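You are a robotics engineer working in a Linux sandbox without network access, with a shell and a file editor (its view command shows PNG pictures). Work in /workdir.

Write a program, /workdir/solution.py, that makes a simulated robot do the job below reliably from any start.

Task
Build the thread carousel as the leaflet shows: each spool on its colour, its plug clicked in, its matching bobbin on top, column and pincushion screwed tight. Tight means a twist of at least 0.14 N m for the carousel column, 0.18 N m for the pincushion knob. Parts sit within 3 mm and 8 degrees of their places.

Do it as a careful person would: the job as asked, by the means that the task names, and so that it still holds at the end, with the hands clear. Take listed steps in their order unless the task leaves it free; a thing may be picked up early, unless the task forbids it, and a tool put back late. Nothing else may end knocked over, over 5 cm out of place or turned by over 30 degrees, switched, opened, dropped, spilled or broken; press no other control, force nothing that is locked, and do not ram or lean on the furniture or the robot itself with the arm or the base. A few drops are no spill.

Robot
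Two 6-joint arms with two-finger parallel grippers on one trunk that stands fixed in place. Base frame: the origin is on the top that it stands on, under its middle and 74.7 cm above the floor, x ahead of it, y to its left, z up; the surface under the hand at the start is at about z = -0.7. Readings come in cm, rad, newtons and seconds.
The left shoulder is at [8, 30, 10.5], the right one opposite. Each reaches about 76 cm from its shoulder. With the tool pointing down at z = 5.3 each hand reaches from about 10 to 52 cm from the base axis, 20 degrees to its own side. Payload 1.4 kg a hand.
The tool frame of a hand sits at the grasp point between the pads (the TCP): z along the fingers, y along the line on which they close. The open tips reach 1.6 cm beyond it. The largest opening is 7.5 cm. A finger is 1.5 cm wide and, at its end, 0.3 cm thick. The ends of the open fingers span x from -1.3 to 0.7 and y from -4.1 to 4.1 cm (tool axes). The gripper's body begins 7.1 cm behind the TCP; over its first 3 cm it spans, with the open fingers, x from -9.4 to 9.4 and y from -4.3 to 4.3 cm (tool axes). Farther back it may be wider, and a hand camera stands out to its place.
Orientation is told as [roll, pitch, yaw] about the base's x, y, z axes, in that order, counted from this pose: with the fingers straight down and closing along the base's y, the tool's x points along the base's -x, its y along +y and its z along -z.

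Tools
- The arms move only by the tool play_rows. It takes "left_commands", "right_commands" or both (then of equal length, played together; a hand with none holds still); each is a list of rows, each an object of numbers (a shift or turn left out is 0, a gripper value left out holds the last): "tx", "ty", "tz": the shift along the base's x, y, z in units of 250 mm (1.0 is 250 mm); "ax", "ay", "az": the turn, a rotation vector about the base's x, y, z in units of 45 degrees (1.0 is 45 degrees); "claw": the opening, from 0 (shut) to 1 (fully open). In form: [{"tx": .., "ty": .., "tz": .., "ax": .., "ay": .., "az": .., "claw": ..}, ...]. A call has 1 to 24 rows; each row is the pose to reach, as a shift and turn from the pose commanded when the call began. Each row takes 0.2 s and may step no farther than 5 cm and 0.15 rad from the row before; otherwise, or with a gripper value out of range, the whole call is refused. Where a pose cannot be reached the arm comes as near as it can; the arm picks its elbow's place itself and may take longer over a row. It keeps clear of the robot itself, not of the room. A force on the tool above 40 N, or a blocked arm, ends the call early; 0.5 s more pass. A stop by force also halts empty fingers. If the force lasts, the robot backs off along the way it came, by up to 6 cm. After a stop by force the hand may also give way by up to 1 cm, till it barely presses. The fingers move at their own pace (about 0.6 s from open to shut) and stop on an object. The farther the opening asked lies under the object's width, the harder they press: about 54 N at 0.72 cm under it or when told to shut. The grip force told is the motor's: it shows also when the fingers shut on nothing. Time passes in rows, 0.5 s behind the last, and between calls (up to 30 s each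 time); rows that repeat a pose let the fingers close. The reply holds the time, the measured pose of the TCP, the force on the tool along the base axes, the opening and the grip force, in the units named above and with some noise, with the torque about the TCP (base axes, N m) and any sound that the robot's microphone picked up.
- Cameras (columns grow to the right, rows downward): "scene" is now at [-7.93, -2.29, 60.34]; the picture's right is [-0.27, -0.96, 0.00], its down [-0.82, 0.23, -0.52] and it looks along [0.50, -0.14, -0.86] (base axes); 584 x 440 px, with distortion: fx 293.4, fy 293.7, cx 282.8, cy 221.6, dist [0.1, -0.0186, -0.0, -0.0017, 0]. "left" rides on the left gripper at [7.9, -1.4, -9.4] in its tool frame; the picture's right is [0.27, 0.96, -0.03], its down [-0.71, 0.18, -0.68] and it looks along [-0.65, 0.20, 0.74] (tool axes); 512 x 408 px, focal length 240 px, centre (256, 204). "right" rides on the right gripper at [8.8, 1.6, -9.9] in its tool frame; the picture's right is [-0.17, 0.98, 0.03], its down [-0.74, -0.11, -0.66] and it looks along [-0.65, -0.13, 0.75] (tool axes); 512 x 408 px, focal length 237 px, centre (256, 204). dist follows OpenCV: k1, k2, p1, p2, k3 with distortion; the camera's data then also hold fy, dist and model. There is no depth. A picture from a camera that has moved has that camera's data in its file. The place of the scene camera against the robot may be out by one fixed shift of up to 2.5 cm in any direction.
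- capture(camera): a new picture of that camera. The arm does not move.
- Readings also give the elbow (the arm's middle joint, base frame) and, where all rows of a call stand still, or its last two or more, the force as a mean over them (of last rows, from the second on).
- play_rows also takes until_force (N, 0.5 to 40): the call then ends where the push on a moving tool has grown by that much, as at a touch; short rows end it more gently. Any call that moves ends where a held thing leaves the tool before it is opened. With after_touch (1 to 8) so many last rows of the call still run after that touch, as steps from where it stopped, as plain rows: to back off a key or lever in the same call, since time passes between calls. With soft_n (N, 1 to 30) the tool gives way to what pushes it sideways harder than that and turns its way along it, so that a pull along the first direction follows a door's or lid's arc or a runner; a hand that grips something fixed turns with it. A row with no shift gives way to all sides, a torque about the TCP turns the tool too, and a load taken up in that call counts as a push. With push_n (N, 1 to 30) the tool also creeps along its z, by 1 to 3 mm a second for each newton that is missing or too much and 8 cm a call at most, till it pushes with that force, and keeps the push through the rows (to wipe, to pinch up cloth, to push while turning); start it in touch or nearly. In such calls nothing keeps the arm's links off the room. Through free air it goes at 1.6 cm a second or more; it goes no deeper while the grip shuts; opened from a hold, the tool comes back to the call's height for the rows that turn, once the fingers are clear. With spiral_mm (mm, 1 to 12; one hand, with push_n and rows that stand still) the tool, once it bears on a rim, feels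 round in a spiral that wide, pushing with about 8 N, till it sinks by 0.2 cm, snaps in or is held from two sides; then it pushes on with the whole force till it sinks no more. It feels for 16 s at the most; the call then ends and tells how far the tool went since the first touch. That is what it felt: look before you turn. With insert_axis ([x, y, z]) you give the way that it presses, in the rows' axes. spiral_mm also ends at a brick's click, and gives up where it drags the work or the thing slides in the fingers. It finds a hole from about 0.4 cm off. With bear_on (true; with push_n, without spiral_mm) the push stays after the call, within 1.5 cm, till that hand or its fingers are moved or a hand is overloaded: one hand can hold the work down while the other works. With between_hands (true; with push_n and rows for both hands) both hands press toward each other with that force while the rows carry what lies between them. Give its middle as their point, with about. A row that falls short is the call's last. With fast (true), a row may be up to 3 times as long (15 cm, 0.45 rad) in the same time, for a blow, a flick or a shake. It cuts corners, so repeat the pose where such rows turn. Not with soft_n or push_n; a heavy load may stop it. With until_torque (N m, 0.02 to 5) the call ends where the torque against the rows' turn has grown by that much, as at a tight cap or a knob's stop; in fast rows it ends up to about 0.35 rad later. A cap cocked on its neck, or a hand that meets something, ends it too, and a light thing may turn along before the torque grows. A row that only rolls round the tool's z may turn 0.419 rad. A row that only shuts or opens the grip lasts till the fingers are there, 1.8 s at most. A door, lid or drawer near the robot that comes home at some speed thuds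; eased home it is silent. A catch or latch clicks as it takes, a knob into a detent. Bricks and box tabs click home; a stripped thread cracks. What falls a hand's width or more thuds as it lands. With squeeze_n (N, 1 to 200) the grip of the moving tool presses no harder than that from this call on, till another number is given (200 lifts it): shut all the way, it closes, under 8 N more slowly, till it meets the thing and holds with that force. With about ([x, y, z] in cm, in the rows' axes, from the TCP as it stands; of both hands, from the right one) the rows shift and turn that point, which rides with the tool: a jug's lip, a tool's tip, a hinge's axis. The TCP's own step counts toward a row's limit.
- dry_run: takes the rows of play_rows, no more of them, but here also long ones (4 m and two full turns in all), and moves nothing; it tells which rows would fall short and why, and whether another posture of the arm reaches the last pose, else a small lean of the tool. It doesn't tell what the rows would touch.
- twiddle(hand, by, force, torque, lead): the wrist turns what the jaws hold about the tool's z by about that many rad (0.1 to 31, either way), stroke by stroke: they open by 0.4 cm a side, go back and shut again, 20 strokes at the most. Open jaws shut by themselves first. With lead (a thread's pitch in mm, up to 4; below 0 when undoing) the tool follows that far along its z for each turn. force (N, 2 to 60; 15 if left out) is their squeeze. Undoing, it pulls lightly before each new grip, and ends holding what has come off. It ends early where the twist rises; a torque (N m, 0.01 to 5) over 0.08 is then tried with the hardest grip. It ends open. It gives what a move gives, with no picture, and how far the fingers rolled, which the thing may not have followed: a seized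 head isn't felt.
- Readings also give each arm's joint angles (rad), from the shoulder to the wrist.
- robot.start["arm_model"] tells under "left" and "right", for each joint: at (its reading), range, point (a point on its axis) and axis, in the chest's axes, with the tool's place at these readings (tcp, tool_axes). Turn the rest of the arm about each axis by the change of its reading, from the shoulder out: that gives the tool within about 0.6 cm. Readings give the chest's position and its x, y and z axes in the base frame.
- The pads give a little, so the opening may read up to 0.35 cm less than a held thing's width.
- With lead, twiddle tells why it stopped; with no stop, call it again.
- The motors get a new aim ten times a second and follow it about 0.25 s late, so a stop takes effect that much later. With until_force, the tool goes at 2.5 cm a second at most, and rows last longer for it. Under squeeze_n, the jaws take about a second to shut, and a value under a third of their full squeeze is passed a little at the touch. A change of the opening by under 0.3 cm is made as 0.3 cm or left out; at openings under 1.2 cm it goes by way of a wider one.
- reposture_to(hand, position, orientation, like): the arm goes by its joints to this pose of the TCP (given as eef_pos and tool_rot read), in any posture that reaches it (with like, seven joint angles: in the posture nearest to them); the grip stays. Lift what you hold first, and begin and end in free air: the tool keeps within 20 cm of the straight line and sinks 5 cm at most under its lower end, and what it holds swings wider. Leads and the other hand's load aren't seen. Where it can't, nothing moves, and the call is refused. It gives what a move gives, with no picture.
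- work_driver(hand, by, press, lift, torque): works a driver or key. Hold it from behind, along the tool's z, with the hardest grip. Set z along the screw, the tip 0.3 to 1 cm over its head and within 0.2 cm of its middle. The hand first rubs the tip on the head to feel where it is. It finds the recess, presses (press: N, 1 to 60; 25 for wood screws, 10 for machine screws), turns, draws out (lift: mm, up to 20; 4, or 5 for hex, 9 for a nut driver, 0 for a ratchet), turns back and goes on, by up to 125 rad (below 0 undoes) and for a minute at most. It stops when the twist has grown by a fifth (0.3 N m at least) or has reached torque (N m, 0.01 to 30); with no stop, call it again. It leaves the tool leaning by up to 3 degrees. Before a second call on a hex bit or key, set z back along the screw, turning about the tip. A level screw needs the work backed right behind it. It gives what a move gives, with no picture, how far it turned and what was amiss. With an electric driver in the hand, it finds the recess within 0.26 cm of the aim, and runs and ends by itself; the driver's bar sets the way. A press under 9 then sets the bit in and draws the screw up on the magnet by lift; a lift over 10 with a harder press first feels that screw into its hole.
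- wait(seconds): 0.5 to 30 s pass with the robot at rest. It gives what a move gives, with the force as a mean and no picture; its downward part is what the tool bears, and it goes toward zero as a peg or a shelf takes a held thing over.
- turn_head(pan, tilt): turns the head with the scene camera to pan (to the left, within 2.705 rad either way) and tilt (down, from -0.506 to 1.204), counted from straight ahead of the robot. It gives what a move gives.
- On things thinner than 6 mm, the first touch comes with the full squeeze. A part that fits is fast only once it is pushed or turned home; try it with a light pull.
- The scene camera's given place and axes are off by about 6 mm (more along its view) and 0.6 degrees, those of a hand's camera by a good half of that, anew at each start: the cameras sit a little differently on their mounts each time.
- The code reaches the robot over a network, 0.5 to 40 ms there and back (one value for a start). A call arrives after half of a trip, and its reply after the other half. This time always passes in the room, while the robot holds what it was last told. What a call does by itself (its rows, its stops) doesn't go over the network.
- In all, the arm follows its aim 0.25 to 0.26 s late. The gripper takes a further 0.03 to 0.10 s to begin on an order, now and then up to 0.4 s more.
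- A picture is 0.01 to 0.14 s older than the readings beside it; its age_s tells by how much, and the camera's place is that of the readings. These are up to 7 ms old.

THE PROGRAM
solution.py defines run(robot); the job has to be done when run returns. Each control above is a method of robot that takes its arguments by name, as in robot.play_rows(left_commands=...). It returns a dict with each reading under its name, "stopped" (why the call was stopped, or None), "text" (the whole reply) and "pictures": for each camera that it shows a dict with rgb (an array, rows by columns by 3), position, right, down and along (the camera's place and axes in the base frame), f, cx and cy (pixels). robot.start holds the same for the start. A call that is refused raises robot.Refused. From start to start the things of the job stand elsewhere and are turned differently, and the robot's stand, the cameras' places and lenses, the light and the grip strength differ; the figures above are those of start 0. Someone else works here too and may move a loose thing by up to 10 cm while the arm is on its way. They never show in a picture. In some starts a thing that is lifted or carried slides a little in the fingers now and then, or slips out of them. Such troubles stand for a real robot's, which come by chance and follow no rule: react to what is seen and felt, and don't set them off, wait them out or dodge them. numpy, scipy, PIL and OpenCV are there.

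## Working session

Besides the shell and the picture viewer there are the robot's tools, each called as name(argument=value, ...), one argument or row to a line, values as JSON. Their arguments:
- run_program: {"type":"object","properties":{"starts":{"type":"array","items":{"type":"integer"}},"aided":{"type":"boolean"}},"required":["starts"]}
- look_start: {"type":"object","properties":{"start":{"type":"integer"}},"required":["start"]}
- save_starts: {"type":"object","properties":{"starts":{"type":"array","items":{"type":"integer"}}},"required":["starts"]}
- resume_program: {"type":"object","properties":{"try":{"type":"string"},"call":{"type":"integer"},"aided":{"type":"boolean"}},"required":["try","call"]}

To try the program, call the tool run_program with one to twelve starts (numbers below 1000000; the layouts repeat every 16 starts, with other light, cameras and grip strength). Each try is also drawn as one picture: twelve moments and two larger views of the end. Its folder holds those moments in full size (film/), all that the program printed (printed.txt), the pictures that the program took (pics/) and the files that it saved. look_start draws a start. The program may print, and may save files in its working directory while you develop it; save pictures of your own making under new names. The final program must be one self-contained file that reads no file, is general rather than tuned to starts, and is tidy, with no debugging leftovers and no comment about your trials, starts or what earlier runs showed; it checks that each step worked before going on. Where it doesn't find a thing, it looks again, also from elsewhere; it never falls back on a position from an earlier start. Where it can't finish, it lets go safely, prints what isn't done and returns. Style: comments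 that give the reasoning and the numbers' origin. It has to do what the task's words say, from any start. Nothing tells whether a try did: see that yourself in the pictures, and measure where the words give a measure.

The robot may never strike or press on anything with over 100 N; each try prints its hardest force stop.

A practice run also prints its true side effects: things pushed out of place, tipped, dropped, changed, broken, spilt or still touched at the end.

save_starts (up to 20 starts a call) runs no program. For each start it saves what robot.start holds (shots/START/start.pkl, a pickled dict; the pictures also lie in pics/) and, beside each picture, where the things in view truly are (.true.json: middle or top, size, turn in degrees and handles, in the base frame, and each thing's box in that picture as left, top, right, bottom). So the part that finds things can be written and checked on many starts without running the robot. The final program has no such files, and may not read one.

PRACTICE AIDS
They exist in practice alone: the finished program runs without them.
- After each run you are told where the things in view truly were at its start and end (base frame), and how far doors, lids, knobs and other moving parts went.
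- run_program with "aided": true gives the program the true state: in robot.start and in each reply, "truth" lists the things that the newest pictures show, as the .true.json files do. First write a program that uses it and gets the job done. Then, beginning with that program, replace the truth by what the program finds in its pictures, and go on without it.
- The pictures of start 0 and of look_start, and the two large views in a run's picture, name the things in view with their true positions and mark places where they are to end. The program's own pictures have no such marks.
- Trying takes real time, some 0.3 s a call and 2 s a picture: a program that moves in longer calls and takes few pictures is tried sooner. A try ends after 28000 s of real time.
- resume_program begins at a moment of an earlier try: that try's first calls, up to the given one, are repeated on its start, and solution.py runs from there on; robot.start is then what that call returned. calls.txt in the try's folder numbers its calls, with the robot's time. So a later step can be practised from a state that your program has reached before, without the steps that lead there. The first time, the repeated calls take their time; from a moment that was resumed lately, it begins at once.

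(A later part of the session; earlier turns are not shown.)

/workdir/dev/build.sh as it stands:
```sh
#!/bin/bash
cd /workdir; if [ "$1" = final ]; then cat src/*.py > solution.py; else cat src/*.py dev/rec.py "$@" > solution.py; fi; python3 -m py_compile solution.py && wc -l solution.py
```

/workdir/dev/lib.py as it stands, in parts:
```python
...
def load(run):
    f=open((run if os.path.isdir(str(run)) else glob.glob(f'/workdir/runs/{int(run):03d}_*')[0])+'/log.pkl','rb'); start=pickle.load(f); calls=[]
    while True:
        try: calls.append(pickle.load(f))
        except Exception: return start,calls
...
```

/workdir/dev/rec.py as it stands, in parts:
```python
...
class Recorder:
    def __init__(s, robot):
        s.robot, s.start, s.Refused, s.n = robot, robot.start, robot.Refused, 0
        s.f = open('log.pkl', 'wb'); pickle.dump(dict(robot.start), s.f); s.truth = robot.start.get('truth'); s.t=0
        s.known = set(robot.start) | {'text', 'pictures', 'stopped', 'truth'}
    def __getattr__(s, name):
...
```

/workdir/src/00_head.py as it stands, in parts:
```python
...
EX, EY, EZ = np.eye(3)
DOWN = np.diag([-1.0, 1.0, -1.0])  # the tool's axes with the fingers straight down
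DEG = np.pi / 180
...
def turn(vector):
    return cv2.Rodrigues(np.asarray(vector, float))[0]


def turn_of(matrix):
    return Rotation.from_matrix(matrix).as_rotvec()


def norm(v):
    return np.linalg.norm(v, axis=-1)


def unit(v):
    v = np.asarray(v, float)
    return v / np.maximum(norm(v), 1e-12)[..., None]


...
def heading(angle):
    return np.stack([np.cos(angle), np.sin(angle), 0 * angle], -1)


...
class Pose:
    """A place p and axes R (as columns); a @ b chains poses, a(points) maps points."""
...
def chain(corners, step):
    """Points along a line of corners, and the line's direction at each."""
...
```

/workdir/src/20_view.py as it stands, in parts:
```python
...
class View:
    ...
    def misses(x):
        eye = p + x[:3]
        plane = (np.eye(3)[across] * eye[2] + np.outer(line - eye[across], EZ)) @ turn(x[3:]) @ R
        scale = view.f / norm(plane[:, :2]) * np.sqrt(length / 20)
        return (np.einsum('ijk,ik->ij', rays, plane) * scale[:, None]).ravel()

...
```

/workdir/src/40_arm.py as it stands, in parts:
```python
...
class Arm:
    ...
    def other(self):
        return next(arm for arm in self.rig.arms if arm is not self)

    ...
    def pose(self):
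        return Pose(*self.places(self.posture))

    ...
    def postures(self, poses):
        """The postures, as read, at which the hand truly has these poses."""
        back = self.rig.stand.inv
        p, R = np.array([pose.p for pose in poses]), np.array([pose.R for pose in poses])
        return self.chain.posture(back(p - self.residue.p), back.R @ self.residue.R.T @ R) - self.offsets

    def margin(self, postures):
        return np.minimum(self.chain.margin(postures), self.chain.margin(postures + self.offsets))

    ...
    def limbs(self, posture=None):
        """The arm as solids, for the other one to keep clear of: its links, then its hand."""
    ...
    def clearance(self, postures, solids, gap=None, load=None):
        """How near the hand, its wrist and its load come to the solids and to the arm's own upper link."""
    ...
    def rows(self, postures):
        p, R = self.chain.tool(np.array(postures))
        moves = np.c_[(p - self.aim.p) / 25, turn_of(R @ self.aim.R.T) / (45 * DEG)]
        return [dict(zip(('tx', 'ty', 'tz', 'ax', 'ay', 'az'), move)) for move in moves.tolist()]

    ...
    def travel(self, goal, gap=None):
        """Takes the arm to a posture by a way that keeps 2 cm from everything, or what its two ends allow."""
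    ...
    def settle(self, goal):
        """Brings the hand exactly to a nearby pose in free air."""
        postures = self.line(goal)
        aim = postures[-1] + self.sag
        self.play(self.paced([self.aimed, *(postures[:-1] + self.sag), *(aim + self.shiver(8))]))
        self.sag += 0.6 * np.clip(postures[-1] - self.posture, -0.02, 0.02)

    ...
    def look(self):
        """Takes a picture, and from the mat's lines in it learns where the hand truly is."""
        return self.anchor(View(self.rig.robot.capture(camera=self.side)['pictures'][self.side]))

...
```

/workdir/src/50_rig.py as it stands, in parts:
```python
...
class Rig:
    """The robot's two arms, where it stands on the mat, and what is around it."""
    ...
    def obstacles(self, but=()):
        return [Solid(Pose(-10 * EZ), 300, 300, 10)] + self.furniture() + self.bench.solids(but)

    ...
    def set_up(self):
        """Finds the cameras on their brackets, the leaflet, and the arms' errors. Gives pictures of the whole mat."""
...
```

```bash
cd /workdir; ls runs; cat runs/*_start96/notes.txt runs/*_start107/notes.txt
```

```text
002_start1
003_start10
005_start10
006_start10
007_start107
007_start96
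[6 5s]    reply capture None {'taken': ''}
[9 10s]    reply capture None {'taken': ''}
[12 12s]    reply capture None {'taken': ''}
[15 14s]    reply capture None {'taken': ''}
[18 16s]    reply capture None {'taken': ''}
[19 16s]    reply dry_run None {'left hand would fall short': 'row 19 (row 19: joint 4 at its end (1 is at the shoulder); short by 1.0 cm and 5.707 rad; another posture of the arm reaches the last pose)'}
[20 16s]    reply dry_run None {'left hand would fall short': 'row 19 (row 19: joint 4 at its end (1 is at the shoulder); short by 0.7 cm and 5.777 rad; another posture of the arm reaches the last pose)'}
[21 16s]    reply dry_run None {'left hand would fall short': 'row 18, 19, 20, 21, 22, 23, 24 (row 18: joint 4 at its end (1 is at the shoulder); short by 1.0 cm and 5.69 rad; another posture of the arm reaches the last pose)'}
[22 16s]    reply dry_run None {'left hand would fall short': 'row 19 (row 19: joint 4 at its end (1 is at the shoulder); short by 0.9 cm and 5.69 rad; another posture of the arm reaches the last pose)'}
[23 16s]    reply dry_run None {'left hand would fall short': 'row 18 (row 18: joint 4 at its end (1 is at the shoulder); short by 1.1 cm and 5.655 rad; another posture of the arm reaches the last pose)'}
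[24 16s]    reply dry_run None {'left hand would fall short': 'row 18 (row 18: joint 4 at its end (1 is at the shoulder); short by 1.0 cm and 5.655 rad; another posture of the arm reaches the last pose)'}
[25 16s]    reply dry_run None {'left hand would fall short': 'row 17 (row 17: joint 4 at its end (1 is at the shoulder); short by 1.1 cm and 5.637 rad; another posture of the arm reaches the last pose)'}
[26 16s]    reply dry_run None {'left hand would fall short': 'row 17, 18, 19, 20, 21, 22, 23, 24 (row 17: joint 4 at its end (1 is at the shoulder); short by 1.2 cm and 5.428 rad; another posture of the arm reaches the last pose)'}
[27 16s]    reply dry_run None {'left hand would fall short': 'row 19 (row 19: joint 4 at its end (1 is at the shoulder); short by 0.7 cm and 5.777 rad; another posture of the arm reaches the last pose)'}
[28 16s]    reply dry_run None {'left hand would fall short': 'row 18, 19, 20, 21, 22, 23, 24 (row 18: joint 4 at its end (1 is at the shoulder); short by 1.1 cm and 5.655 rad; another posture of the arm reaches the last pose)'}
[29 16s]    reply dry_run None {'left hand would fall short': 'row 19, 20, 21, 22, 23, 24 (row 19: joint 4 at its end (1 is at the shoulder); short by 0.9 cm and 5.48 rad; another posture of the arm reaches the last pose)'}
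[30 16s]    reply dry_run None {'left hand would fall short': 'row 18 (row 18: joint 4 at its end (1 is at the shoulder); short by 1.3 cm and 5.69 rad; another posture of the arm reaches the last pose)'}
[31 16s]    reply dry_run None {'left hand would fall short': 'row 18, 19, 20, 21, 22, 23, 24 (row 18: joint 4 at its end (1 is at the shoulder); short by 0.8 cm and 4.643 rad; another posture of the arm reaches the last pose)'}
[32 16s]    reply dry_run None {'left hand would fall short': 'row 18, 19, 20, 21, 22, 23, 24 (row 18: joint 4 at its end (1 is at the shoulder); short by 1.2 cm and 5.236 rad; another posture of the arm reaches the last pose)'}
[33 16s]    reply dry_run None {'left hand would fall short': 'row 19, 20, 21, 22, 23, 24 (row 19: joint 4 at its end (1 is at the shoulder); short by 1.2 cm and 5.533 rad; another posture of the arm reaches the last pose)'}
[34 16s]    reply dry_run None {'left hand would fall short': 'row 18, 19, 20, 21, 22, 23, 24 (row 18: joint 4 at its end (1 is at the shoulder); short by 0.9 cm and 5.201 rad; another posture of the arm reaches the last pose)'}
[35 16s]    reply dry_run None {'left hand would fall short': 'row 19, 20, 21, 22, 23, 24 (row 19: joint 4 at its end (1 is at the shoulder); short by 0.6 cm and 5.637 rad; another posture of the arm reaches the last pose)'}
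[36 16s]    reply dry_run None {'left hand would fall short': 'row 18 (row 18: joint 4 at its end (1 is at the shoulder); short by 1.1 cm and 5.55 rad; another posture of the arm reaches the last pose)'}
[37 16s]    reply dry_run None {'left hand would fall short': 'row 19, 20, 21, 22, 23, 24 (row 19: joint 4 at its end (1 is at the shoulder); short by 1.3 cm and 5.794 rad; another posture of the arm reaches the last pose)'}
[38 16s]    reply dry_run None {'left hand would fall short': 'row 18 (row 18: joint 4 at its end (1 is at the shoulder); short by 0.9 cm and 5.637 rad; another posture of the arm reaches the last pose)'}
[39 16s]    reply dry_run None {'left hand would fall short': 'row 18, 19, 20, 21, 22, 23, 24 (row 18: joint 4 at its end (1 is at the shoulder); short by 0.8 cm and 4.869 rad; another posture of the arm reaches the last pose)'}
[40 16s]    reply dry_run None {'left hand would fall short': 'row 17 (row 17: joint 4 at its end (1 is at the shoulder); short by 1.8 cm and 5.882 rad; another posture of the arm reaches the last pose)'}
[41 16s]    reply dry_run None {'left hand would fall short': 'row 18 (row 18: joint 4 at its end (1 is at the shoulder); short by 1.3 cm and 5.655 rad; another posture of the arm reaches the last pose)'}
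[42 16s]    reply dry_run None {'left hand would fall short': 'row 18 (row 18: joint 4 at its end (1 is at the shoulder); short by 1.5 cm and 5.76 rad; another posture of the arm reaches the last pose)'}
[43 16s]    reply dry_run None {'left hand would fall short': 'row 19, 20, 21, 22, 23, 24 (row 19: joint 4 at its end (1 is at the shoulder); short by 1.1 cm and 5.655 rad; another posture of the arm reaches the last pose)'}
[44 16s]    reply dry_run None {'left hand would fall short': 'row 18, 19, 20, 21, 22, 23, 24 (row 18: joint 4 at its end (1 is at the shoulder); short by 0.8 cm and 5.829 rad; another posture of the arm reaches the last pose)'}
[45 16s]    reply dry_run None {'left hand would fall short': 'row 17 (row 17: joint 4 at its end (1 is at the shoulder); short by 2.3 cm and 5.672 rad; another posture of the arm reaches the last pose)'}
[46 16s]    reply dry_run None {'left hand would fall short': 'row 18, 19, 20, 21, 22, 23, 24 (row 18: joint 6 at its end (1 is at the shoulder); short by 0.6 cm and 2.443 rad; another posture of the arm reaches the last pose)'}
[47 16s]    reply dry_run None {'left hand would fall short': 'row 18 (row 18: joint 4 at its end (1 is at the shoulder); short by 1.5 cm and 5.725 rad; another posture of the arm reaches the last pose)'}
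[48 16s]    reply dry_run None {'left hand would fall short': 'row 16 (row 16: joint 4 at its end (1 is at the shoulder); short by 1.1 cm and 5.428 rad; another posture of the arm reaches the last pose)'}
[49 16s]    reply dry_run None {'left hand would fall short': 'row 16 (row 16: joint 4 at its end (1 is at the shoulder); short by 1.7 cm and 5.969 rad; another posture of the arm reaches the last pose)'}
[50 16s]    reply dry_run None {'left hand would fall short': 'row 19 (row 19: joint 4 at its end (1 is at the shoulder); short by 1.1 cm and 5.794 rad; another posture of the arm reaches the last pose)'}
[51 16s]    reply dry_run None {'left hand would fall short': 'row 18, 19, 20, 21, 22, 23, 24 (row 18: joint 4 at its end (1 is at the shoulder); short by 1.2 cm and 4.957 rad; another posture of the arm reaches the last pose)'}
[52 16s]    reply dry_run None {'left hand would fall short': 'row 18 (row 18: joint 4 at its end (1 is at the shoulder); short by 1.1 cm and 5.62 rad; another posture of the arm reaches the last pose)'}
[53 16s]    reply dry_run None {'left hand would fall short': 'row 17, 18, 19, 20, 21, 22, 23, 24 (row 17: joint 4 at its end (1 is at the shoulder); short by 1.0 cm and 5.201 rad; another posture of the arm reaches the last pose)'}
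[54 16s]    reply dry_run None {'left hand would fall short': 'row 17, 18, 19, 20, 21, 22, 23, 24 (row 17: joint 4 at its end (1 is at the shoulder); short by 1.2 cm and 4.8 rad; another posture of the arm reaches the last pose)'}
[55 16s]    reply dry_run None {'left hand would fall short': 'row 17, 18, 19, 20, 21, 22, 23, 24 (row 17: joint 4 at its end (1 is at the shoulder); short by 0.9 cm and 5.777 rad; another posture of the arm reaches the last pose)'}
[56 16s]    reply dry_run None {'left hand would fall short': 'row 17 (row 17: joint 4 at its end (1 is at the shoulder); short by 1.7 cm and 5.637 rad; another posture of the arm reaches the last pose)'}
[57 16s]    reply dry_run None {'left hand would fall short': 'row 17 (row 17: joint 4 at its end (1 is at the shoulder); short by 1.4 cm and 5.358 rad; another posture of the arm reaches the last pose)'}
[58 16s]    reply dry_run None {'left hand would fall short': 'row 18 (row 18: joint 4 at its end (1 is at the shoulder); short by 0.7 cm and 5.306 rad; another posture of the arm reaches the last pose)'}
[59 16s]    reply dry_run None {'left hand would fall short': 'row 19 (row 19: joint 4 at its end (1 is at the shoulder); short by 1.9 cm and 6.004 rad; another posture of the arm reaches the last pose)'}
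[60 16s]    reply dry_run None {'left hand would fall short': 'row 18 (row 18: joint 4 at its end (1 is at the shoulder); short by 1.0 cm and 5.794 rad; another posture of the arm reaches the last pose)'}
[61 16s]    reply dry_run None {'left hand would fall short': 'row 18, 19, 20, 21, 22, 23, 24 (row 18: joint 6 at its end (1 is at the shoulder); short by 0.3 cm and 2.234 rad; another posture of the arm reaches the last pose)'}
[62 16s]    reply dry_run None {'left hand would fall short': 'row 19, 20, 21, 22, 23, 24 (row 19: joint 4 at its end (1 is at the shoulder); short by 0.7 cm and 5.69 rad; another posture of the arm reaches the last pose)'}
[63 16s]    reply dry_run None {'left hand would fall short': 'row 17, 18, 19, 20, 21, 22, 23, 24 (row 17: joint 4 at its end (1 is at the shoulder); short by 1.1 cm and 5.498 rad; another posture of the arm reaches the last pose)'}
[64 16s]    reply dry_run None {'left hand would fall short': 'row 17 (row 17: joint 4 at its end (1 is at the shoulder); short by 0.8 cm and 5.882 rad; another posture of the arm reaches the last pose)'}
[65 16s]    reply dry_run None {'left hand would fall short': 'row 18 (row 18: joint 4 at its end (1 is at the shoulder); short by 1.3 cm and 5.76 rad; another posture of the arm reaches the last pose)'}
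[66 16s]    reply dry_run None {'left hand would fall short': 'row 18 (row 18: joint 4 at its end (1 is at the shoulder); short by 0.8 cm and 5.742 rad; another posture of the arm reaches the last pose)'}
[67 16s]    reply dry_run None {'left hand would fall short': 'row 18 (row 18: joint 4 at its end (1 is at the shoulder); short by 1.2 cm and 5.463 rad; another posture of the arm reaches the last pose)'}
[68 16s]    reply dry_run None {'left hand would fall short': 'row 17, 18, 19, 20, 21, 22, 23, 24 (row 17: joint 4 at its end (1 is at the shoulder); short by 1.2 cm and 5.498 rad; another posture of the arm reaches the last pose)'}
[69 16s]    reply dry_run None {'left hand would fall short': 'row 17, 18, 19, 20, 21, 22, 23, 24 (row 17: joint 6 at its end (1 is at the shoulder); short by 0.5 cm and 2.513 rad; another posture of the arm reaches the last pose)'}
[70 16s]    reply dry_run None {'left hand would fall short': 'row 17 (row 17: joint 4 at its end (1 is at the shoulder); short by 2.3 cm and 5.917 rad; another posture of the arm reaches the last pose)'}
[71 16s]    reply dry_run None {'left hand would fall short': 'row 17, 18, 19, 20, 21, 22, 23, 24 (row 17: joint 4 at its end (1 is at the shoulder); short by 1.0 cm and 5.027 rad; another posture of the arm reaches the last pose)'}
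[72 16s]    reply dry_run None {'left hand would fall short': 'row 17 (row 17: joint 4 at its end (1 is at the shoulder); short by 1.0 cm and 5.655 rad; another posture of the arm reaches the last pose)'}
[73 16s]    reply dry_run None {'left hand would fall short': 'row 18, 19, 20, 21, 22, 23, 24 (row 18: joint 4 at its end (1 is at the shoulder); short by 1.4 cm and 4.468 rad; another posture of the arm reaches the last pose)'}
[74 16s]    reply dry_run None {'left hand would fall short': 'row 18 (row 18: joint 4 at its end (1 is at the shoulder); short by 1.4 cm and 5.306 rad; another posture of the arm reaches the last pose)'}
[75 16s]    reply dry_run None {'left hand would fall short': 'row 16 (row 16: joint 4 at its end (1 is at the shoulder); short by 1.6 cm and 5.533 rad; another posture of the arm reaches the last pose)'}
[76 16s]    reply dry_run None {'left hand would fall short': 'row 18 (row 18: joint 4 at its end (1 is at the shoulder); short by 1.3 cm and 5.637 rad; another posture of the arm reaches the last pose)'}
[77 16s]    reply dry_run None {'left hand would fall short': 'row 15, 16, 17, 18, 19, 20, 21, 22, 23, 24 (row 15: joint 4 at its end (1 is at the shoulder); short by 2.5 cm and 4.869 rad; another posture of the arm reaches the last pose)'}
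[78 16s]    reply dry_run None {'left hand would fall short': 'row 18, 19, 20, 21, 22, 23, 24 (row 18: joint 4 at its end (1 is at the shoulder); short by 1.0 cm and 4.887 rad; another posture of the arm reaches the last pose)'}
[79 16s]    reply dry_run None {'left hand would fall short': 'row 16 (row 16: joint 4 at its end (1 is at the shoulder); short by 1.0 cm and 5.271 rad; another posture of the arm reaches the last pose)'}
[80 16s]    reply dry_run None {'left hand would fall short': "row 18 (row 18: the arm would meet the robot's body; short by 1.0 cm and 4.73 rad; another posture of the arm reaches the last pose)"}
[81 16s]    reply dry_run None {'left hand would fall short': 'row 18, 19, 20, 21, 22, 23, 24 (row 18: joint 6 at its end (1 is at the shoulder); short by 0.9 cm and 2.758 rad; another posture of the arm reaches the last pose)'}
[82 16s]    reply dry_run None {'left hand would fall short': 'row 19 (row 19: joint 4 at its end (1 is at the shoulder); short by 1.2 cm and 5.829 rad; another posture of the arm reaches the last pose)'}
[83 16s]    reply dry_run None {'left hand would fall short': 'row 18 (row 18: joint 4 at its end (1 is at the shoulder); short by 1.7 cm and 5.76 rad; another posture of the arm reaches the last pose)'}
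[84 16s]    reply dry_run None {'left hand would fall short': 'row 16 (row 16: joint 4 at its end (1 is at the shoulder); short by 2.4 cm and 5.236 rad; another posture of the arm reaches the last pose)'}
[85 16s]    reply dry_run None {'left hand would fall short': 'row 18 (row 18: joint 4 at its end (1 is at the shoulder); short by 1.3 cm and 5.882 rad; another posture of the arm reaches the last pose)'}
[86 16s]    reply dry_run None {'left hand would fall short': 'row 16, 17, 18, 19, 20, 21, 22, 23, 24 (row 16: joint 4 at its end (1 is at the shoulder); short by 1.7 cm and 5.219 rad; another posture of the arm reaches the last pose)'}
[87 16s]    reply dry_run None {'left hand would fall short': 'row 16 (row 16: joint 4 at its end (1 is at the shoulder); short by 2.4 cm and 5.096 rad; another posture of the arm reaches the last pose)'}
< truncated lines 82-102 >
....585 rad; another posture of the arm reaches the last pose)'}
[109 16s]    reply dry_run None {'left hand would fall short': 'row 12 (row 12: joint 4 at its end (1 is at the shoulder); short by 1.9 cm and 4.869 rad; another posture of the arm reaches the last pose)'}
[110 16s]    reply dry_run None {'left hand would fall short': "row 18, 19, 20, 21, 22, 23, 24 (row 18: the arm would meet the robot's body; short by 0.5 cm and 2.67 rad; another posture of the arm reaches the last pose)"}
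[111 16s]    reply dry_run None {'left hand would fall short': 'row 18, 19, 20, 21, 22, 23, 24 (row 18: joint 4 at its end (1 is at the shoulder); short by 0.9 cm and 5.201 rad; another posture of the arm reaches the last pose)'}
[112 16s]    reply dry_run None {'left hand would fall short': 'row 18, 19, 20, 21, 22, 23, 24 (row 18: joint 4 at its end (1 is at the shoulder); short by 0.9 cm and 5.149 rad; another posture of the arm reaches the last pose)'}
[113 16s]    reply dry_run None {'left hand would fall short': 'row 18, 19, 20, 21, 22, 23, 24 (row 18: joint 4 at its end (1 is at the shoulder); short by 0.9 cm and 5.149 rad; another posture of the arm reaches the last pose)'}
[114 16s]    reply dry_run None {'left hand would fall short': 'row 18, 19, 20, 21, 22, 23, 24 (row 18: joint 4 at its end (1 is at the shoulder); short by 0.6 cm and 5.184 rad; another posture of the arm reaches the last pose)'}
[115 16s]    reply dry_run None {'left hand would fall short': 'row 18 (row 18: joint 4 at its end (1 is at the shoulder); short by 0.9 cm and 5.096 rad; another posture of the arm reaches the last pose)'}
[116 16s]    reply dry_run None {'left hand would fall short': 'row 17, 18, 19, 20, 21, 22, 23, 24 (row 17: joint 4 at its end (1 is at the shoulder); short by 0.7 cm and 5.027 rad; another posture of the arm reaches the last pose)'}
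[117 16s]    reply dry_run None {'left hand would fall short': 'row 19 (row 19: joint 4 at its end (1 is at the shoulder); short by 0.7 cm and 5.445 rad; another posture of the arm reaches the last pose)'}
[118 16s]    reply dry_run None {'left hand would fall short': 'row 18, 19, 20, 21, 22, 23, 24 (row 18: joint 4 at its end (1 is at the shoulder); short by 0.8 cm and 5.341 rad; another posture of the arm reaches the last pose)'}
[119 16s]    reply dry_run None {'left hand would fall short': 'row 19, 20, 21, 22, 23, 24 (row 19: joint 4 at its end (1 is at the shoulder); short by 0.6 cm and 4.608 rad; another posture of the arm reaches the last pose)'}
[120 16s]    reply dry_run None {'left hand would fall short': 'row 18 (row 18: joint 4 at its end (1 is at the shoulder); short by 1.2 cm and 5.166 rad; another posture of the arm reaches the last pose)'}
[121 16s]    reply dry_run None {'left hand would fall short': "row 17, 18, 19, 20, 21, 22, 23, 24 (row 17: the arm would meet the robot's body; short by 0.5 cm and 2.67 rad; another posture of the arm reaches the last pose)"}
[122 16s]    reply dry_run None {'left hand would fall short': 'row 17, 18, 19, 20, 21, 22, 23, 24 (row 17: joint 4 at its end (1 is at the shoulder); short by 0.9 cm and 4.311 rad; another posture of the arm reaches the last pose)'}
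[123 16s]    reply dry_run None {'left hand would fall short': 'row 19, 20, 21, 22, 23, 24 (row 19: joint 4 at its end (1 is at the shoulder); short by 0.9 cm and 5.009 rad; another posture of the arm reaches the last pose)'}
[124 16s]    reply dry_run None {'left hand would fall short': 'row 18, 19, 20, 21, 22, 23, 24 (row 18: joint 4 at its end (1 is at the shoulder); short by 0.8 cm and 4.503 rad; another posture of the arm reaches the last pose)'}
[125 16s]    reply dry_run None {'left hand would fall short': 'row 17, 18, 19, 20, 21, 22, 23, 24 (row 17: joint 4 at its end (1 is at the shoulder); short by 1.2 cm and 5.009 rad; another posture of the arm reaches the last pose)'}
[126 16s]    reply dry_run None {'left hand would fall short': 'row 19 (row 19: joint 4 at its end (1 is at the shoulder); short by 1.1 cm and 5.341 rad; another posture of the arm reaches the last pose)'}
[127 16s]    reply dry_run None {'left hand would fall short': 'row 17 (row 17: joint 4 at its end (1 is at the shoulder); short by 1.0 cm and 5.288 rad; another posture of the arm reaches the last pose)'}
[128 16s]    reply dry_run None {'left hand would fall short': 'row 17 (row 17: joint 4 at its end (1 is at the shoulder); short by 2.0 cm and 5.62 rad; another posture of the arm reaches the last pose)'}
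[129 16s]    reply dry_run None {'left hand would fall short': 'row 16 (row 16: joint 4 at its end (1 is at the shoulder); short by 1.1 cm and 5.096 rad; another posture of the arm reaches the last pose)'}
[130 16s]    reply dry_run None {'left hand would fall short': 'row 17 (row 17: joint 4 at its end (1 is at the shoulder); short by 1.1 cm and 5.445 rad; another posture of the arm reaches the last pose)'}
[131 16s]    reply dry_run None {'left hand would fall short': 'row 19, 20, 21, 22, 23, 24 (row 19: joint 4 at its end (1 is at the shoulder); short by 0.8 cm and 5.393 rad; another posture of the arm reaches the last pose)'}
[132 16s]    reply dry_run None {'left hand would fall short': 'row 18, 19, 20, 21, 22, 23, 24 (row 18: joint 4 at its end (1 is at the shoulder); short by 0.9 cm and 5.637 rad; another posture of the arm reaches the last pose)'}
[133 16s]    reply dry_run None {'left hand would fall short': 'row 18, 19, 20, 21, 22, 23, 24 (row 18: joint 6 at its end (1 is at the shoulder); short by 0.5 cm and 2.077 rad; another posture of the arm reaches the last pose)'}
[134 16s]    reply dry_run None {'left hand would fall short': 'row 18 (row 18: joint 4 at its end (1 is at the shoulder); short by 1.3 cm and 5.393 rad; another posture of the arm reaches the last pose)'}
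[135 16s]    reply dry_run None {'left hand would fall short': 'row 16, 17, 18, 19, 20, 21, 22, 23, 24 (row 16: joint 4 at its end (1 is at the shoulder); short by 0.8 cm and 5.096 rad; another posture of the arm reaches the last pose)'}
[136 16s]    reply dry_run None {'left hand would fall short': 'row 16 (row 16: joint 4 at its end (1 is at the shoulder); short by 1.5 cm and 5.864 rad; another posture of the arm reaches the last pose)'}
[137 16s]    reply dry_run None {'left hand would fall short': 'row 19 (row 19: joint 4 at its end (1 is at the shoulder); short by 1.1 cm and 5.515 rad; another posture of the arm reaches the last pose)'}
[138 16s]    reply dry_run None {'left hand would fall short': 'row 18, 19, 20, 21, 22, 23, 24 (row 18: joint 4 at its end (1 is at the shoulder); short by 1.3 cm and 4.259 rad; another posture of the arm reaches the last pose)'}
[139 16s]    reply dry_run None {'left hand would fall short': 'row 18 (row 18: joint 4 at its end (1 is at the shoulder); short by 1.2 cm and 4.957 rad; another posture of the arm reaches the last pose)'}
[140 16s]    reply dry_run None {'left hand would fall short': 'row 17, 18, 19, 20, 21, 22, 23, 24 (row 17: joint 4 at its end (1 is at the shoulder); short by 0.9 cm and 4.398 rad; another posture of the arm reaches the last pose)'}
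[141 16s]    reply dry_run None {'left hand would fall short': 'row 16, 17, 18, 19, 20, 21, 22, 23, 24 (row 16: joint 4 at its end (1 is at the shoulder); short by 0.7 cm and 3.91 rad; another posture of the arm reaches the last pose)'}
[142 16s]    reply dry_run None {'left hand would fall short': 'row 17 (row 17: joint 4 at its end (1 is at the shoulder); short by 0.8 cm and 5.585 rad; another posture of the arm reaches the last pose)'}
[143 16s]    reply dry_run None {'left hand would fall short': 'row 17 (row 17: joint 4 at its end (1 is at the shoulder); short by 1.0 cm and 5.393 rad; another posture of the arm reaches the last pose)'}
[144 16s]    reply dry_run None {'left hand would fall short': 'row 17, 18, 19, 20, 21, 22, 23, 24 (row 17: joint 4 at its end (1 is at the shoulder); short by 1.5 cm and 4.974 rad; another posture of the arm reaches the last pose)'}
[145 16s]    reply dry_run None {'left hand would fall short': 'row 17 (row 17: joint 4 at its end (1 is at the shoulder); short by 0.7 cm and 4.852 rad; another posture of the arm reaches the last pose)'}
[146 16s]    reply dry_run None {'left hand would fall short': 'row 18 (row 18: joint 4 at its end (1 is at the shoulder); short by 1.6 cm and 5.882 rad; another posture of the arm reaches the last pose)'}
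[147 16s]    reply dry_run None {'left hand would fall short': 'row 17, 18 (row 17: joint 4 at its end (1 is at the shoulder); short by 0.9 cm and 5.585 rad; another posture of the arm reaches the last pose)'}
[148 16s]    reply dry_run None {'left hand would fall short': 'row 16, 17, 18, 19, 20, 21, 22, 23, 24 (row 16: joint 4 at its end (1 is at the shoulder); short by 1.0 cm and 4.747 rad; another posture of the arm reaches the last pose)'}
[149 16s]    reply dry_run None {'left hand would fall short': 'row 18 (row 18: joint 4 at its end (1 is at the shoulder); short by 1.0 cm and 5.568 rad; another posture of the arm reaches the last pose)'}
[150 16s]    reply dry_run None {'left hand would fall short': 'row 16, 17, 18, 19, 20, 21, 22, 23, 24 (row 16: joint 4 at its end (1 is at the shoulder); short by 1.0 cm and 5.027 rad; another posture of the arm reaches the last pose)'}
[151 16s]    reply dry_run None {'left hand would fall short': 'row 16 (row 16: joint 4 at its end (1 is at the shoulder); short by 1.9 cm and 5.777 rad; another posture of the arm reaches the last pose)'}
[152 16s]    reply dry_run None {'left hand would fall short': 'row 16 (row 16: joint 4 at its end (1 is at the shoulder); short by 1.0 cm and 5.341 rad; another posture of the arm reaches the last pose)'}
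[153 16s]    reply dry_run None {'left hand would fall short': 'row 17, 18, 19, 20, 21, 22, 23, 24 (row 17: joint 4 at its end (1 is at the shoulder); short by 1.2 cm and 4.695 rad; another posture of the arm reaches the last pose)'}
[154 16s]    reply dry_run None {'left hand would fall short': 'row 16 (row 16: joint 4 at its end (1 is at the shoulder); short by 1.2 cm and 5.411 rad; another posture of the arm reaches the last pose)'}
[155 16s]    reply dry_run None {'left hand would fall short': 'row 15, 16, 17, 18, 19, 20, 21, 22, 23, 24 (row 15: joint 4 at its end (1 is at the shoulder); short by 1.8 cm and 4.416 rad; another posture of the arm reaches the last pose)'}
[156 16s]    reply dry_run None {'left hand would fall short': 'row 16 (row 16: joint 4 at its end (1 is at the shoulder); short by 0.7 cm and 5.027 rad; another posture of the arm reaches the last pose)'}
[157 16s]    reply dry_run None {'left hand would fall short': 'row 17 (row 17: joint 4 at its end (1 is at the shoulder); short by 1.0 cm and 5.445 rad; another posture of the arm reaches the last pose)'}
[158 16s]    reply dry_run None {'left hand would fall short': 'row 16, 17, 18, 19, 20, 21, 22, 23, 24 (row 16: joint 4 at its end (1 is at the shoulder); short by 1.3 cm and 4.869 rad; another posture of the arm reaches the last pose)'}
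[159 16s]    reply dry_run None {'left hand would fall short': 'row 16 (row 16: joint 4 at its end (1 is at the shoulder); short by 1.8 cm and 4.625 rad; another posture of the arm reaches the last pose)'}
[160 16s]    reply dry_run None {'left hand would fall short': 'row 17, 18, 19, 20, 21, 22, 23, 24 (row 17: joint 4, 6 at its end (1 is at the shoulder); short by 0.4 cm and 2.042 rad; another posture of the arm reaches the last pose)'}
[161 16s]    reply dry_run None {'left hand would fall short': "row 17 (row 17: the arm would meet the robot's body; short by 0.4 cm and 3.264 rad; another posture of the arm reaches the last pose)"}
[162 16s]    reply dry_run None {'left hand would fall short': 'row 17 (row 17: joint 4 at its end (1 is at the shoulder); short by 2.7 cm and 5.568 rad; another posture of the arm reaches the last pose)'}
[163 16s]    reply dry_run None {'left hand would fall short': 'row 19 (row 19: joint 4 at its end (1 is at the shoulder); short by 0.9 cm and 4.992 rad; another posture of the arm reaches the last pose)'}
[164 16s]    reply dry_run None {'left hand would fall short': 'row 15, 16, 17, 18, 19, 20, 21, 22, 23, 24 (row 15: joint 6 at its end (1 is at the shoulder); short by 0.5 cm and 2.618 rad; another posture of the arm reaches the last pose)'}
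[165 16s]    reply dry_run None {'left hand would fall short': 'row 18 (row 18: joint 4 at its end (1 is at the shoulder); short by 1.3 cm and 5.899 rad; another posture of the arm reaches the last pose)'}
[166 16s]    reply dry_run None {'left hand would fall short': "row 19, 20, 21, 22, 23, 24 (row 19: the arm would meet the robot's body; short by 0.6 cm and 2.758 rad; another posture of the arm reaches the last pose)"}
[167 16s]    reply dry_run None {'left hand would fall short': 'row 20 (row 20: joint 4 at its end (1 is at the shoulder); short by 0.9 cm and 4.73 rad; another posture of the arm reaches the last pose)'}
[168 16s]    reply dry_run None {'left hand would fall short': 'row 14 (row 14: joint 4 at its end (1 is at the shoulder); short by 2.5 cm and 5.463 rad; another posture of the arm reaches the last pose)'}
[169 16s]    reply dry_run None {'left hand would fall short': 'row 14, 15, 16, 17, 18, 19, 20, 21, 22, 23, 24 (row 14: joint 4 at its end (1 is at the shoulder); short by 3.3 cm and 5.253 rad; another posture of the arm reaches the last pose)'}
[170 16s]    reply dry_run None {'left hand would fall short': 'row 12 (row 12: joint 4 at its end (1 is at the shoulder); short by 1.6 cm and 5.445 rad; another posture of the arm reaches the last pose)'}
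[171 16s]    reply dry_run None {'left hand would fall short': 'row 18 (row 18: joint 4 at its end (1 is at the shoulder); short by 2.0 cm and 5.55 rad; another posture of the arm reaches the last pose)'}
[174 26s]    reply capture None {'taken': ''}
[179 33s]    reply capture None {'taken': ''}
[182 35s]    reply capture None {'taken': ''}
[185 38s]    reply capture None {'taken': ''}
[188 40s]    reply capture None {'taken': ''}
[191 42s]    reply capture None {'taken': ''}
[194 45s]    reply capture None {'taken': ''}
[197 46s]    reply capture None {'taken': ''}
[6 5s]    reply capture None {'taken': ''}
[9 8s]    reply capture None {'taken': ''}
[12 12s]    reply capture None {'taken': ''}
[15 14s]    reply capture None {'taken': ''}
[18 16s]    reply capture None {'taken': ''}
[21 18s]    reply capture None {'taken': ''}
[24 20s]    reply capture None {'taken': ''}
[29 30s]    reply capture None {'taken': ''}
[32 32s]    reply capture None {'taken': ''}
[35 34s]    reply capture None {'taken': ''}
[38 37s]    reply capture None {'taken': ''}
[41 39s]    reply capture None {'taken': ''}
[44 40s]    reply capture None {'taken': ''}
[47 43s]    reply capture None {'taken': ''}
```

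```bash
cd /workdir && cat >> dev/lib.py <<'E'
class End(BaseException): pass
class Replay:
    class Refused(Exception): pass
    def __init__(s,run,upto=None): s.start,s.calls=load(run); s.n=0; s.upto=upto or len(s.calls); s.truth=s.start.get('truth')
    def __getattr__(s,name):
        def call(**kw):
            if s.n>=s.upto: raise End('end')
            n,k,r=s.calls[s.n]
            if n!=name: raise End(f'diverged at {s.n}: {n} vs {name}')
            s.n+=1
            if isinstance(r,str): raise s.Refused(r)
            if r.get('truth'): s.truth=r['truth']
            return r
        return call
def shots(run):
    """(index, camera, picture, state, truth) of each capture"""
    start,calls=load(run); st=dict(start); out=[]
    for i,(n,k,r) in enumerate(calls):
        if isinstance(r,str) or n=='dry_run': continue
        if n=='capture': out.append((i+1,k['camera'],r['pictures'][k['camera']],dict(st),r.get('truth')))
        else: st.update(r)
    return start,out
def note(*a): print(*a)
E
cat > dev/t2.py <<'E'
exec(open('/workdir/dev/lib.py').read())
for run in ('runs/007_start96','runs/007_start107'):
    r=Rig(Replay(run)); vs=r.set_up(); m=r.misses[12:].reshape(-1,6)
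    for v,x in zip(vs,m): print(v.arm.side[0],v.posture,x[:3]*.12,x[3:]*.006/DEG)
E
python3 dev/t2.py; sed -i "s/'pictures', 'stopped', 'truth'}/'pictures', 'stopped', 'truth', 'taken'}/" dev/rec.py
```

```text
l [-0.65 -1.71  1.6   0.11  0.55  1.61] [ 0.04  0.04 -0.03] [ 0.45  0.01 -0.55]
l [-0.4  -1.19  1.14 -0.37  0.57  1.66] [ 0.11  0.13 -0.36] [ 0.36 -0.1   0.39]
l [-0.82 -1.08  0.86 -0.06  0.5   1.87] [-0.22 -0.02 -0.2 ] [-0.26 -0.17 -0.05]
l [-1.29 -1.55  1.45  0.1   0.55  1.69] [-0.18  0.2   0.28] [-0.63  0.05 -0.32]
l [-0.93 -1.92  1.68  0.07 -0.18  1.69] [0.13 0.15 0.21] [-0.23  0.58  0.15]
r [-0.31 -1.55  1.4   0.07 -0.49 -1.53] [ 0.16 -0.19 -0.28] [-0.99  1.13  0.04]
r [-0.07 -1.01  0.72  0.07 -0.51 -1.33] [ 0.12  0.06 -0.39] [-0.58  0.35  0.01]
r [ 0.67 -1.86  1.71  0.01 -0.53 -1.97] [ 0.01 -0.07  0.12] [-0.03  0.22  0.17]
r [ 0.22 -1.51  1.62 -0.81 -0.28 -1.8 ] [-0.18 -0.05 -0.29] [ 0.04 -0.04 -0.6 ]
r [ 0.77 -1.07  0.79 -0.03 -0.4  -1.89] [-0.02  0.04  0.07] [ 0.31  0.27 -0.08]
r [ 1.23 -1.61  1.46  0.05 -0.48 -1.76] [-0.09 -0.18  0.43] [0.79 0.4  0.17]
r [ 1.65 -1.86  1.6   0.08 -0.32 -1.68] [ 0.05 -0.11  0.62] [1.3  0.96 0.16]
l [ 0.06 -1.09  0.87 -0.    0.52  0.99] [-0.05 -0.07 -0.22] [1.11 0.28 0.12]
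l [-0.67 -1.85  1.72 -0.02  0.53  1.97] [-0.   -0.02 -0.03] [ 0.15  0.18 -0.03]
l [-0.14 -1.15  0.94 -0.27  0.16  1.82] [-0.04  0.01 -0.15] [ 0.32 -0.33  0.42]
l [-0.77 -1.06  0.78 -0.04  0.39  1.89] [-0.04 -0.    0.09] [-0.24  0.01 -0.05]
l [-1.21 -1.6   1.47  0.03  0.49  1.77] [0.17 0.09 0.28] [-0.59  0.4  -0.12]
l [-0.71 -1.76  1.63  0.09 -0.34  1.89] [ 0.04 -0.02  0.03] [-0.26  0.46 -0.08]
r [-1.16 -1.69  1.53  0.04  0.48  1.81] [-0.02 -0.03  0.21] [-0.5   0.56 -0.14]
r [-0.65 -1.06  0.8   0.07  0.53  1.67] [ 0.03  0.04 -0.05] [-0.25  0.16  0.24]
r [-0.45 -2.13  1.86  0.01  0.5   1.88] [0.03 0.06 0.11] [-0.05  0.26  0.14]
r [-0.24 -1.07  0.93 -0.17  0.65  1.78] [-0.08  0.01 -0.19] [ 0.01 -0.16  0.09]
r [ 0.31 -1.25  1.12 -0.19  0.46  1.95] [-0.14  0.07 -0.07] [ 0.47 -0.04  0.14]
r [ 0.3  -1.66  1.49  0.1   0.49  1.88] [-0.12 -0.1  -0.01] [ 0.38  0.39 -0.29]
r [ 1.09 -2.37  1.95  0.01  0.3   1.68] [ 0.67 -0.03  0.04] [ 0.19  0.03 -0.17]
```

```bash
cd /workdir && python3 - <<'E'
p='/workdir/src/40_arm.py'; s=open(p).read()
s=s.replace("""        moves = np.c_[(p - self.aim.p) / 25, turn_of(R @ self.aim.R.T) / (45 * DEG)]
""","""        turns = turn_of(R @ self.aim.R.T)
        for before, vector in zip(turns, turns[1:]):  # the robot blends the vectors, so they must not flip at half a turn
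            if norm(vector - before) > np.pi:
                vector -= 2 * np.pi * unit(vector)
        moves = np.c_[(p - self.aim.p) / 25, turns / (45 * DEG)]
""")
open(p,'w').write(s)
E
cat > dev/x_model.py <<'E'
def experiment(robot):
    rig=Rig(robot); views=rig.set_up(); out=[(v.arm.side,v.posture,v.pose.p,v.pose.R,v.posture*0) for v in views]
    rng=np.random.default_rng(1)
    for a in rig.arms:
        n=0
        while n<22:
            p=rig.stand(a.chain.foot+rng.uniform(18,46)*heading(np.array(rng.uniform(-.2,1.2)*a.inward))); p[2]=rng.uniform(8,16)
            R=turn(np.r_[rng.normal(size=2)*.3,0])@turn(EZ*rng.uniform(-3,3))@DOWN
            q=a.postures([Pose(p,R)])
            if a.margin(q)[0]<.1 or a.clearance(q,rig.obstacles()+a.other.limbs())[0]<6: continue
            try: a.travel(q[0])
            except NoWay: continue
            for k in range(2):
                v=a.look()
                if v.anchored: out.append((a.side,v.posture,v.pose.p,v.pose.R,a.aimed-a.posture))
                note(a.side,v.anchored,a.residue.p,turn_of(a.residue.R)/DEG,a.pose.p-p,a.sag*1000)
                if k==0: a.settle(Pose(p,R))
            n+=1
        a.travel(a.rest)
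    pickle.dump((out,[(a.camera.p,a.camera.R) for a in rig.arms],rig.stand.p,rig.stand.R),open('out.pkl','wb'))
E
dev/build.sh dev/x_model.py
```

```text
1079 solution.py
```

run_program(
  starts=[112,103],
  aided=true,
)

```text
start 112: the program ran to its end; ended at 276 s after 272 calls; force stops 0; side effects: none; picture: runs/008_start112/film.png
truly, at the start (base frame, cm): carousel base middle [34.3, -12.4, 1.5], turned -102.0 degrees; red silk spool middle [13.9, 4.4, 1.5], turned -87.0 degrees; red silk bobbin middle [38.8, 5.6, -0.1], turned 90.0 degrees; yellow silk spool middle [46.8, 2.6, 1.5], turned 5.0 degrees; yellow silk bobbin middle [35.9, 13.2, -0.1], turned -75.0 degrees; green silk spool middle [50.2, 17.2, 1.5], turned 178.0 degrees; green silk bobbin middle [39.3, 22.6, -0.1], turned 83.0 degrees; blue silk spool middle [26.5, 2.1, 1.5], turned -72.0 degrees; blue silk bobbin middle [39.6, 0.5, -0.1], turned -71.0 degrees; quilting thimble middle [51.4, -1.0, 0.4], turned -148.0 degrees; brass dish middle [40.6, -38.0, 0.0], turned -169.0 degrees; bobbin plug middle [46.8, -27.1, 0.1], turned -158.0 degrees; bobbin plug middle [18.1, -17.7, 0.1], turned -97.0 degrees; bobbin plug middle [20.0, -30.3, 0.1], turned -177.0 degrees; bobbin plug middle [51.7, -48.9, 0.1], turned -72.0 degrees; carousel column middle [39.1, -26.7, 0.8], turned -71.0 degrees
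truly, at the end (base frame, cm): carousel base middle [34.3, -12.4, 1.5], turned -102.0 degrees; red silk spool middle [13.9, 4.4, 1.5], turned -87.0 degrees; red silk bobbin middle [38.8, 5.6, -0.1], turned 90.0 degrees; yellow silk spool middle [46.8, 2.6, 1.5], turned 5.0 degrees; yellow silk bobbin middle [35.9, 13.2, -0.1], turned -75.0 degrees; green silk spool middle [50.2, 17.2, 1.5], turned 178.0 degrees; green silk bobbin middle [39.3, 22.6, -0.1], turned 83.0 degrees; blue silk spool middle [26.5, 2.1, 1.5], turned -72.0 degrees; blue silk bobbin middle [39.6, 0.5, -0.1], turned -71.0 degrees; quilting thimble middle [51.4, -1.0, 0.4], turned -148.0 degrees; brass dish middle [40.6, -38.0, 0.0], turned -169.0 degrees; bobbin plug middle [46.8, -27.1, 0.1], turned -158.0 degrees; bobbin plug middle [18.1, -17.7, 0.1], turned -97.0 degrees; bobbin plug middle [20.0, -30.3, 0.1], turned -177.0 degrees; bobbin plug middle [51.7, -48.9, 0.1], turned -72.0 degrees; carousel column middle [39.1, -26.7, 0.8], turned -71.0 degrees
real 219 in calls 211 cpu 10 calls 272

start 103: the program ran to its end; ended at 301 s after 282 calls; force stops 0; side effects: none; picture: runs/008_start103/film.png
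truly, at the start (base frame, cm): carousel base middle [37.1, -0.4, 2.2], turned -87.0 degrees; red silk spool middle [27.8, 17.3, 2.2], turned -39.0 degrees; red silk bobbin middle [31.4, 25.9, 0.6], turned 20.0 degrees; yellow silk spool middle [40.5, 31.6, 2.2], turned -40.0 degrees; yellow silk bobbin middle [34.3, 36.8, 0.6], turned -119.0 degrees; green silk spool middle [43.8, 18.3, 2.2], turned -88.0 degrees; green silk bobbin middle [19.6, 15.2, 0.6], turned 157.0 degrees; blue silk spool middle [14.4, -23.9, 2.2], turned 101.0 degrees; blue silk bobbin middle [43.0, 12.1, 0.6], turned 13.0 degrees; quilting thimble middle [37.7, 22.3, 1.0], turned -139.0 degrees; brass dish middle [28.2, -12.6, 0.7], turned -119.0 degrees; bobbin plug middle [26.4, -23.3, 0.8], turned -104.0 degrees; bobbin plug middle [18.6, -12.1, 0.8], turned 56.0 degrees; bobbin plug middle [43.3, -19.4, 0.8], turned 166.0 degrees; bobbin plug middle [50.7, -25.9, 0.8], turned -168.0 degrees; carousel column middle [28.0, -33.8, 1.5], turned 101.0 degrees
truly, at the end (base frame, cm): carousel base middle [37.1, -0.4, 2.2], turned -87.0 degrees; red silk spool middle [27.8, 17.3, 2.2], turned -39.0 degrees; red silk bobbin middle [31.4, 25.9, 0.6], turned 20.0 degrees; yellow silk spool middle [40.5, 31.6, 2.2], turned -40.0 degrees; yellow silk bobbin middle [34.3, 36.8, 0.6], turned -119.0 degrees; green silk spool middle [43.8, 18.3, 2.2], turned -88.0 degrees; green silk bobbin middle [19.6, 15.2, 0.6], turned 157.0 degrees; blue silk spool middle [14.4, -23.9, 2.2], turned 101.0 degrees; blue silk bobbin middle [43.0, 12.1, 0.6], turned 13.0 degrees; quilting thimble middle [37.7, 22.3, 1.0], turned -139.0 degrees; brass dish middle [28.2, -12.6, 0.7], turned -119.0 degrees;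 bobbin plug middle [26.4, -23.3, 0.8], turned -104.0 degrees; bobbin plug middle [18.6, -12.1, 0.8], turned 56.0 degrees; bobbin plug middle [43.3, -19.4, 0.8], turned 166.0 degrees; bobbin plug middle [50.7, -25.9, 0.8], turned -168.0 degrees; carousel column middle [28.0, -33.8, 1.5], turned 101.0 degrees
real 234 in calls 226 cpu 10 calls 282
```

```bash
cd /workdir; cut -c1-150 runs/*_start112/notes.txt | tail -30; grep -c False runs/008*/notes.txt; grep -c dry_run runs/008*/notes.txt
```

```text
[198 198s] right True [0.55 0.35 0.  ] [ 0.39 -1.19  0.19] [0.77 0.62 0.48] [-0.26 -3.88  1.78 -2.61  1.2  -1.44]
[200 200s] right True [ 0.53  0.37 -0.07] [ 0.32 -0.97  0.15] [-0.02  0.02 -0.03] [ 0.08 -0.85  0.08 -0.95  0.92 -0.94]
[203 203s] right True [0.31 0.37 0.09] [ 0.45 -0.41  0.15] [-0.41  0.39  0.02] [ 0.08 -0.85  0.08 -0.95  0.92 -0.94]
[205 205s] right True [0.3  0.35 0.15] [ 0.39 -0.4   0.16] [-0.02  0.14  0.01] [-2.62 -3.18  1.24 -0.7   0.92 -0.98]
[208 208s] right False [0.3  0.35 0.15] [ 0.39 -0.4   0.16] [-0.15  0.01  0.25] [-2.62 -3.18  1.24 -0.7   0.92 -0.98]
[210 210s] right True [0.25 0.1  0.31] [ 0.11 -0.64  0.28] [-0.21 -0.33  0.1 ] [-2.89 -1.27 -3.09 -1.09  1.21 -1.79]
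[213 214s] right True [0.6  0.51 0.12] [ 0.81 -1.38  0.  ] [ 0.75  0.79 -0.24] [-2.89 -1.27 -3.09 -1.09  1.21 -1.79]
[215 216s] right True [0.61 0.46 0.11] [ 0.71 -1.51 -0.08] [0.17 0.03 0.05] [-4.07 -2.    0.25 -0.75 -0.05 -1.19]
[218 219s] right False [0.61 0.46 0.11] [ 0.71 -1.51 -0.08] [-0.03  0.07 -0.11] [-4.07 -2.    0.25 -0.75 -0.05 -1.19]
[220 221s] right True [0.1  0.42 0.27] [-0.18 -0.38  0.14] [-0.47 -0.15  0.19] [-1.89 -0.86 -0.17 -0.06 -0.22  0.16]
[223 225s] right True [ 0.36  0.07 -0.09] [-0.11 -0.29  0.13] [ 0.47 -0.03 -0.21] [-1.89 -0.86 -0.17 -0.06 -0.22  0.16]
[225 228s] right True [ 0.31  0.09 -0.08] [-0.08 -0.24  0.17] [-0.06  0.06  0.06] [-2.98 -1.99  1.35 -0.92  0.99 -2.67]
[228 232s] right True [0.44 0.2  0.55] [ 0.29 -1.02  0.24] [0.01 0.12 0.57] [-2.98 -1.99  1.35 -0.92  0.99 -2.67]
[230 234s] right True [0.48 0.21 0.56] [ 0.33 -0.48  0.16] [-0.12 -0.03 -0.04] [-2.46 -0.7  -2.12 -1.21 -0.17 -0.68]
[233 236s] right True [0.56 0.42 0.02] [ 0.82 -1.01 -0.31] [ 0.37  0.51 -0.69] [-2.46 -0.7  -2.12 -1.21 -0.17 -0.68]
[235 239s] right True [0.5  0.45 0.01] [ 0.73 -1.01 -0.19] [-0.04 -0.01 -0.05] [-0.74 -1.45 -2.45 -0.69 -0.1  -2.7 ]
[238 242s] right True [ 0.46 -0.05  0.05] [-0.42 -0.19  0.03] [ 0.02 -1.04  0.42] [-0.74 -1.45 -2.45 -0.69 -0.1  -2.7 ]
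[240 245s] right True [0.43 0.01 0.  ] [-0.47 -0.26  0.19] [0.01 0.1  0.13] [ 0.01 -3.26  4.98 -6.64 -1.42 -2.45]
[243 247s] right True [0.34 0.32 0.19] [ 0.46 -0.67  0.6 ] [-0.07  0.33  0.08] [ 0.01 -3.26  4.98 -6.64 -1.42 -2.45]
[245 249s] right True [0.36 0.32 0.23] [ 0.45 -0.62  0.53] [ 0.11  0.18 -0.01] [-2.5  -4.1   3.21 -0.88 -0.76 -0.11]
[248 252s] right True [0.26 0.06 0.27] [ 0.08 -0.78  0.09] [-0.01 -0.52  0.04] [-2.5  -4.1   3.21 -0.88 -0.76 -0.11]
[250 254s] right True [0.16 0.12 0.25] [ 0.21 -0.72  0.08] [-0.1  -0.05 -0.08] [-1.   -5.61  3.34 -2.75 -0.46  0.27]
[253 258s] right True [ 0.53  0.13 -0.29] [-0.23 -0.51 -0.14] [ 0.66  0.03 -0.55] [-1.   -5.61  3.34 -2.75 -0.46  0.27]
[255 260s] right True [ 0.46  0.15 -0.27] [-0.16 -0.5  -0.02] [0.04 0.04 0.01] [-0.91 -6.17  3.44 -2.09  3.   -0.44]
[258 262s] right True [0.45 0.3  0.21] [ 0.53 -1.02  0.1 ] [-0.22  0.04  0.05] [-0.91 -6.17  3.44 -2.09  3.   -0.44]
[260 264s] right True [0.42 0.29 0.25] [ 0.52 -1.02  0.11] [-0.12  0.05  0.12] [-3.54 -5.47  4.67 -4.59  3.61 -0.92]
[263 267s] right True [0.38 0.16 0.25] [ 0.59 -0.66  0.03] [-0.37 -0.19  0.1 ] [-3.54 -5.47  4.67 -4.59  3.61 -0.92]
[265 269s] right True [0.37 0.21 0.23] [ 0.62 -0.61  0.09] [-0.01  0.01 -0.06] [-2.76 -5.81  4.16 -4.14  3.4  -0.4 ]
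[268 272s] right True [0.49 0.04 0.31] [ 0.12 -0.99  0.03] [ 0.26 -0.42  0.05] [-2.76 -5.81  4.16 -4.14  3.4  -0.4 ]
[270 274s] right True [0.49 0.07 0.25] [ 0.15 -0.96 -0.08] [-0.03 -0.01 -0.11] [-2.22 -5.43  2.13 -3.27  2.97 -0.73]
runs/008_start103/notes.txt:2
runs/008_start112/notes.txt:2
runs/008_start103/notes.txt:0
runs/008_start112/notes.txt:0
```

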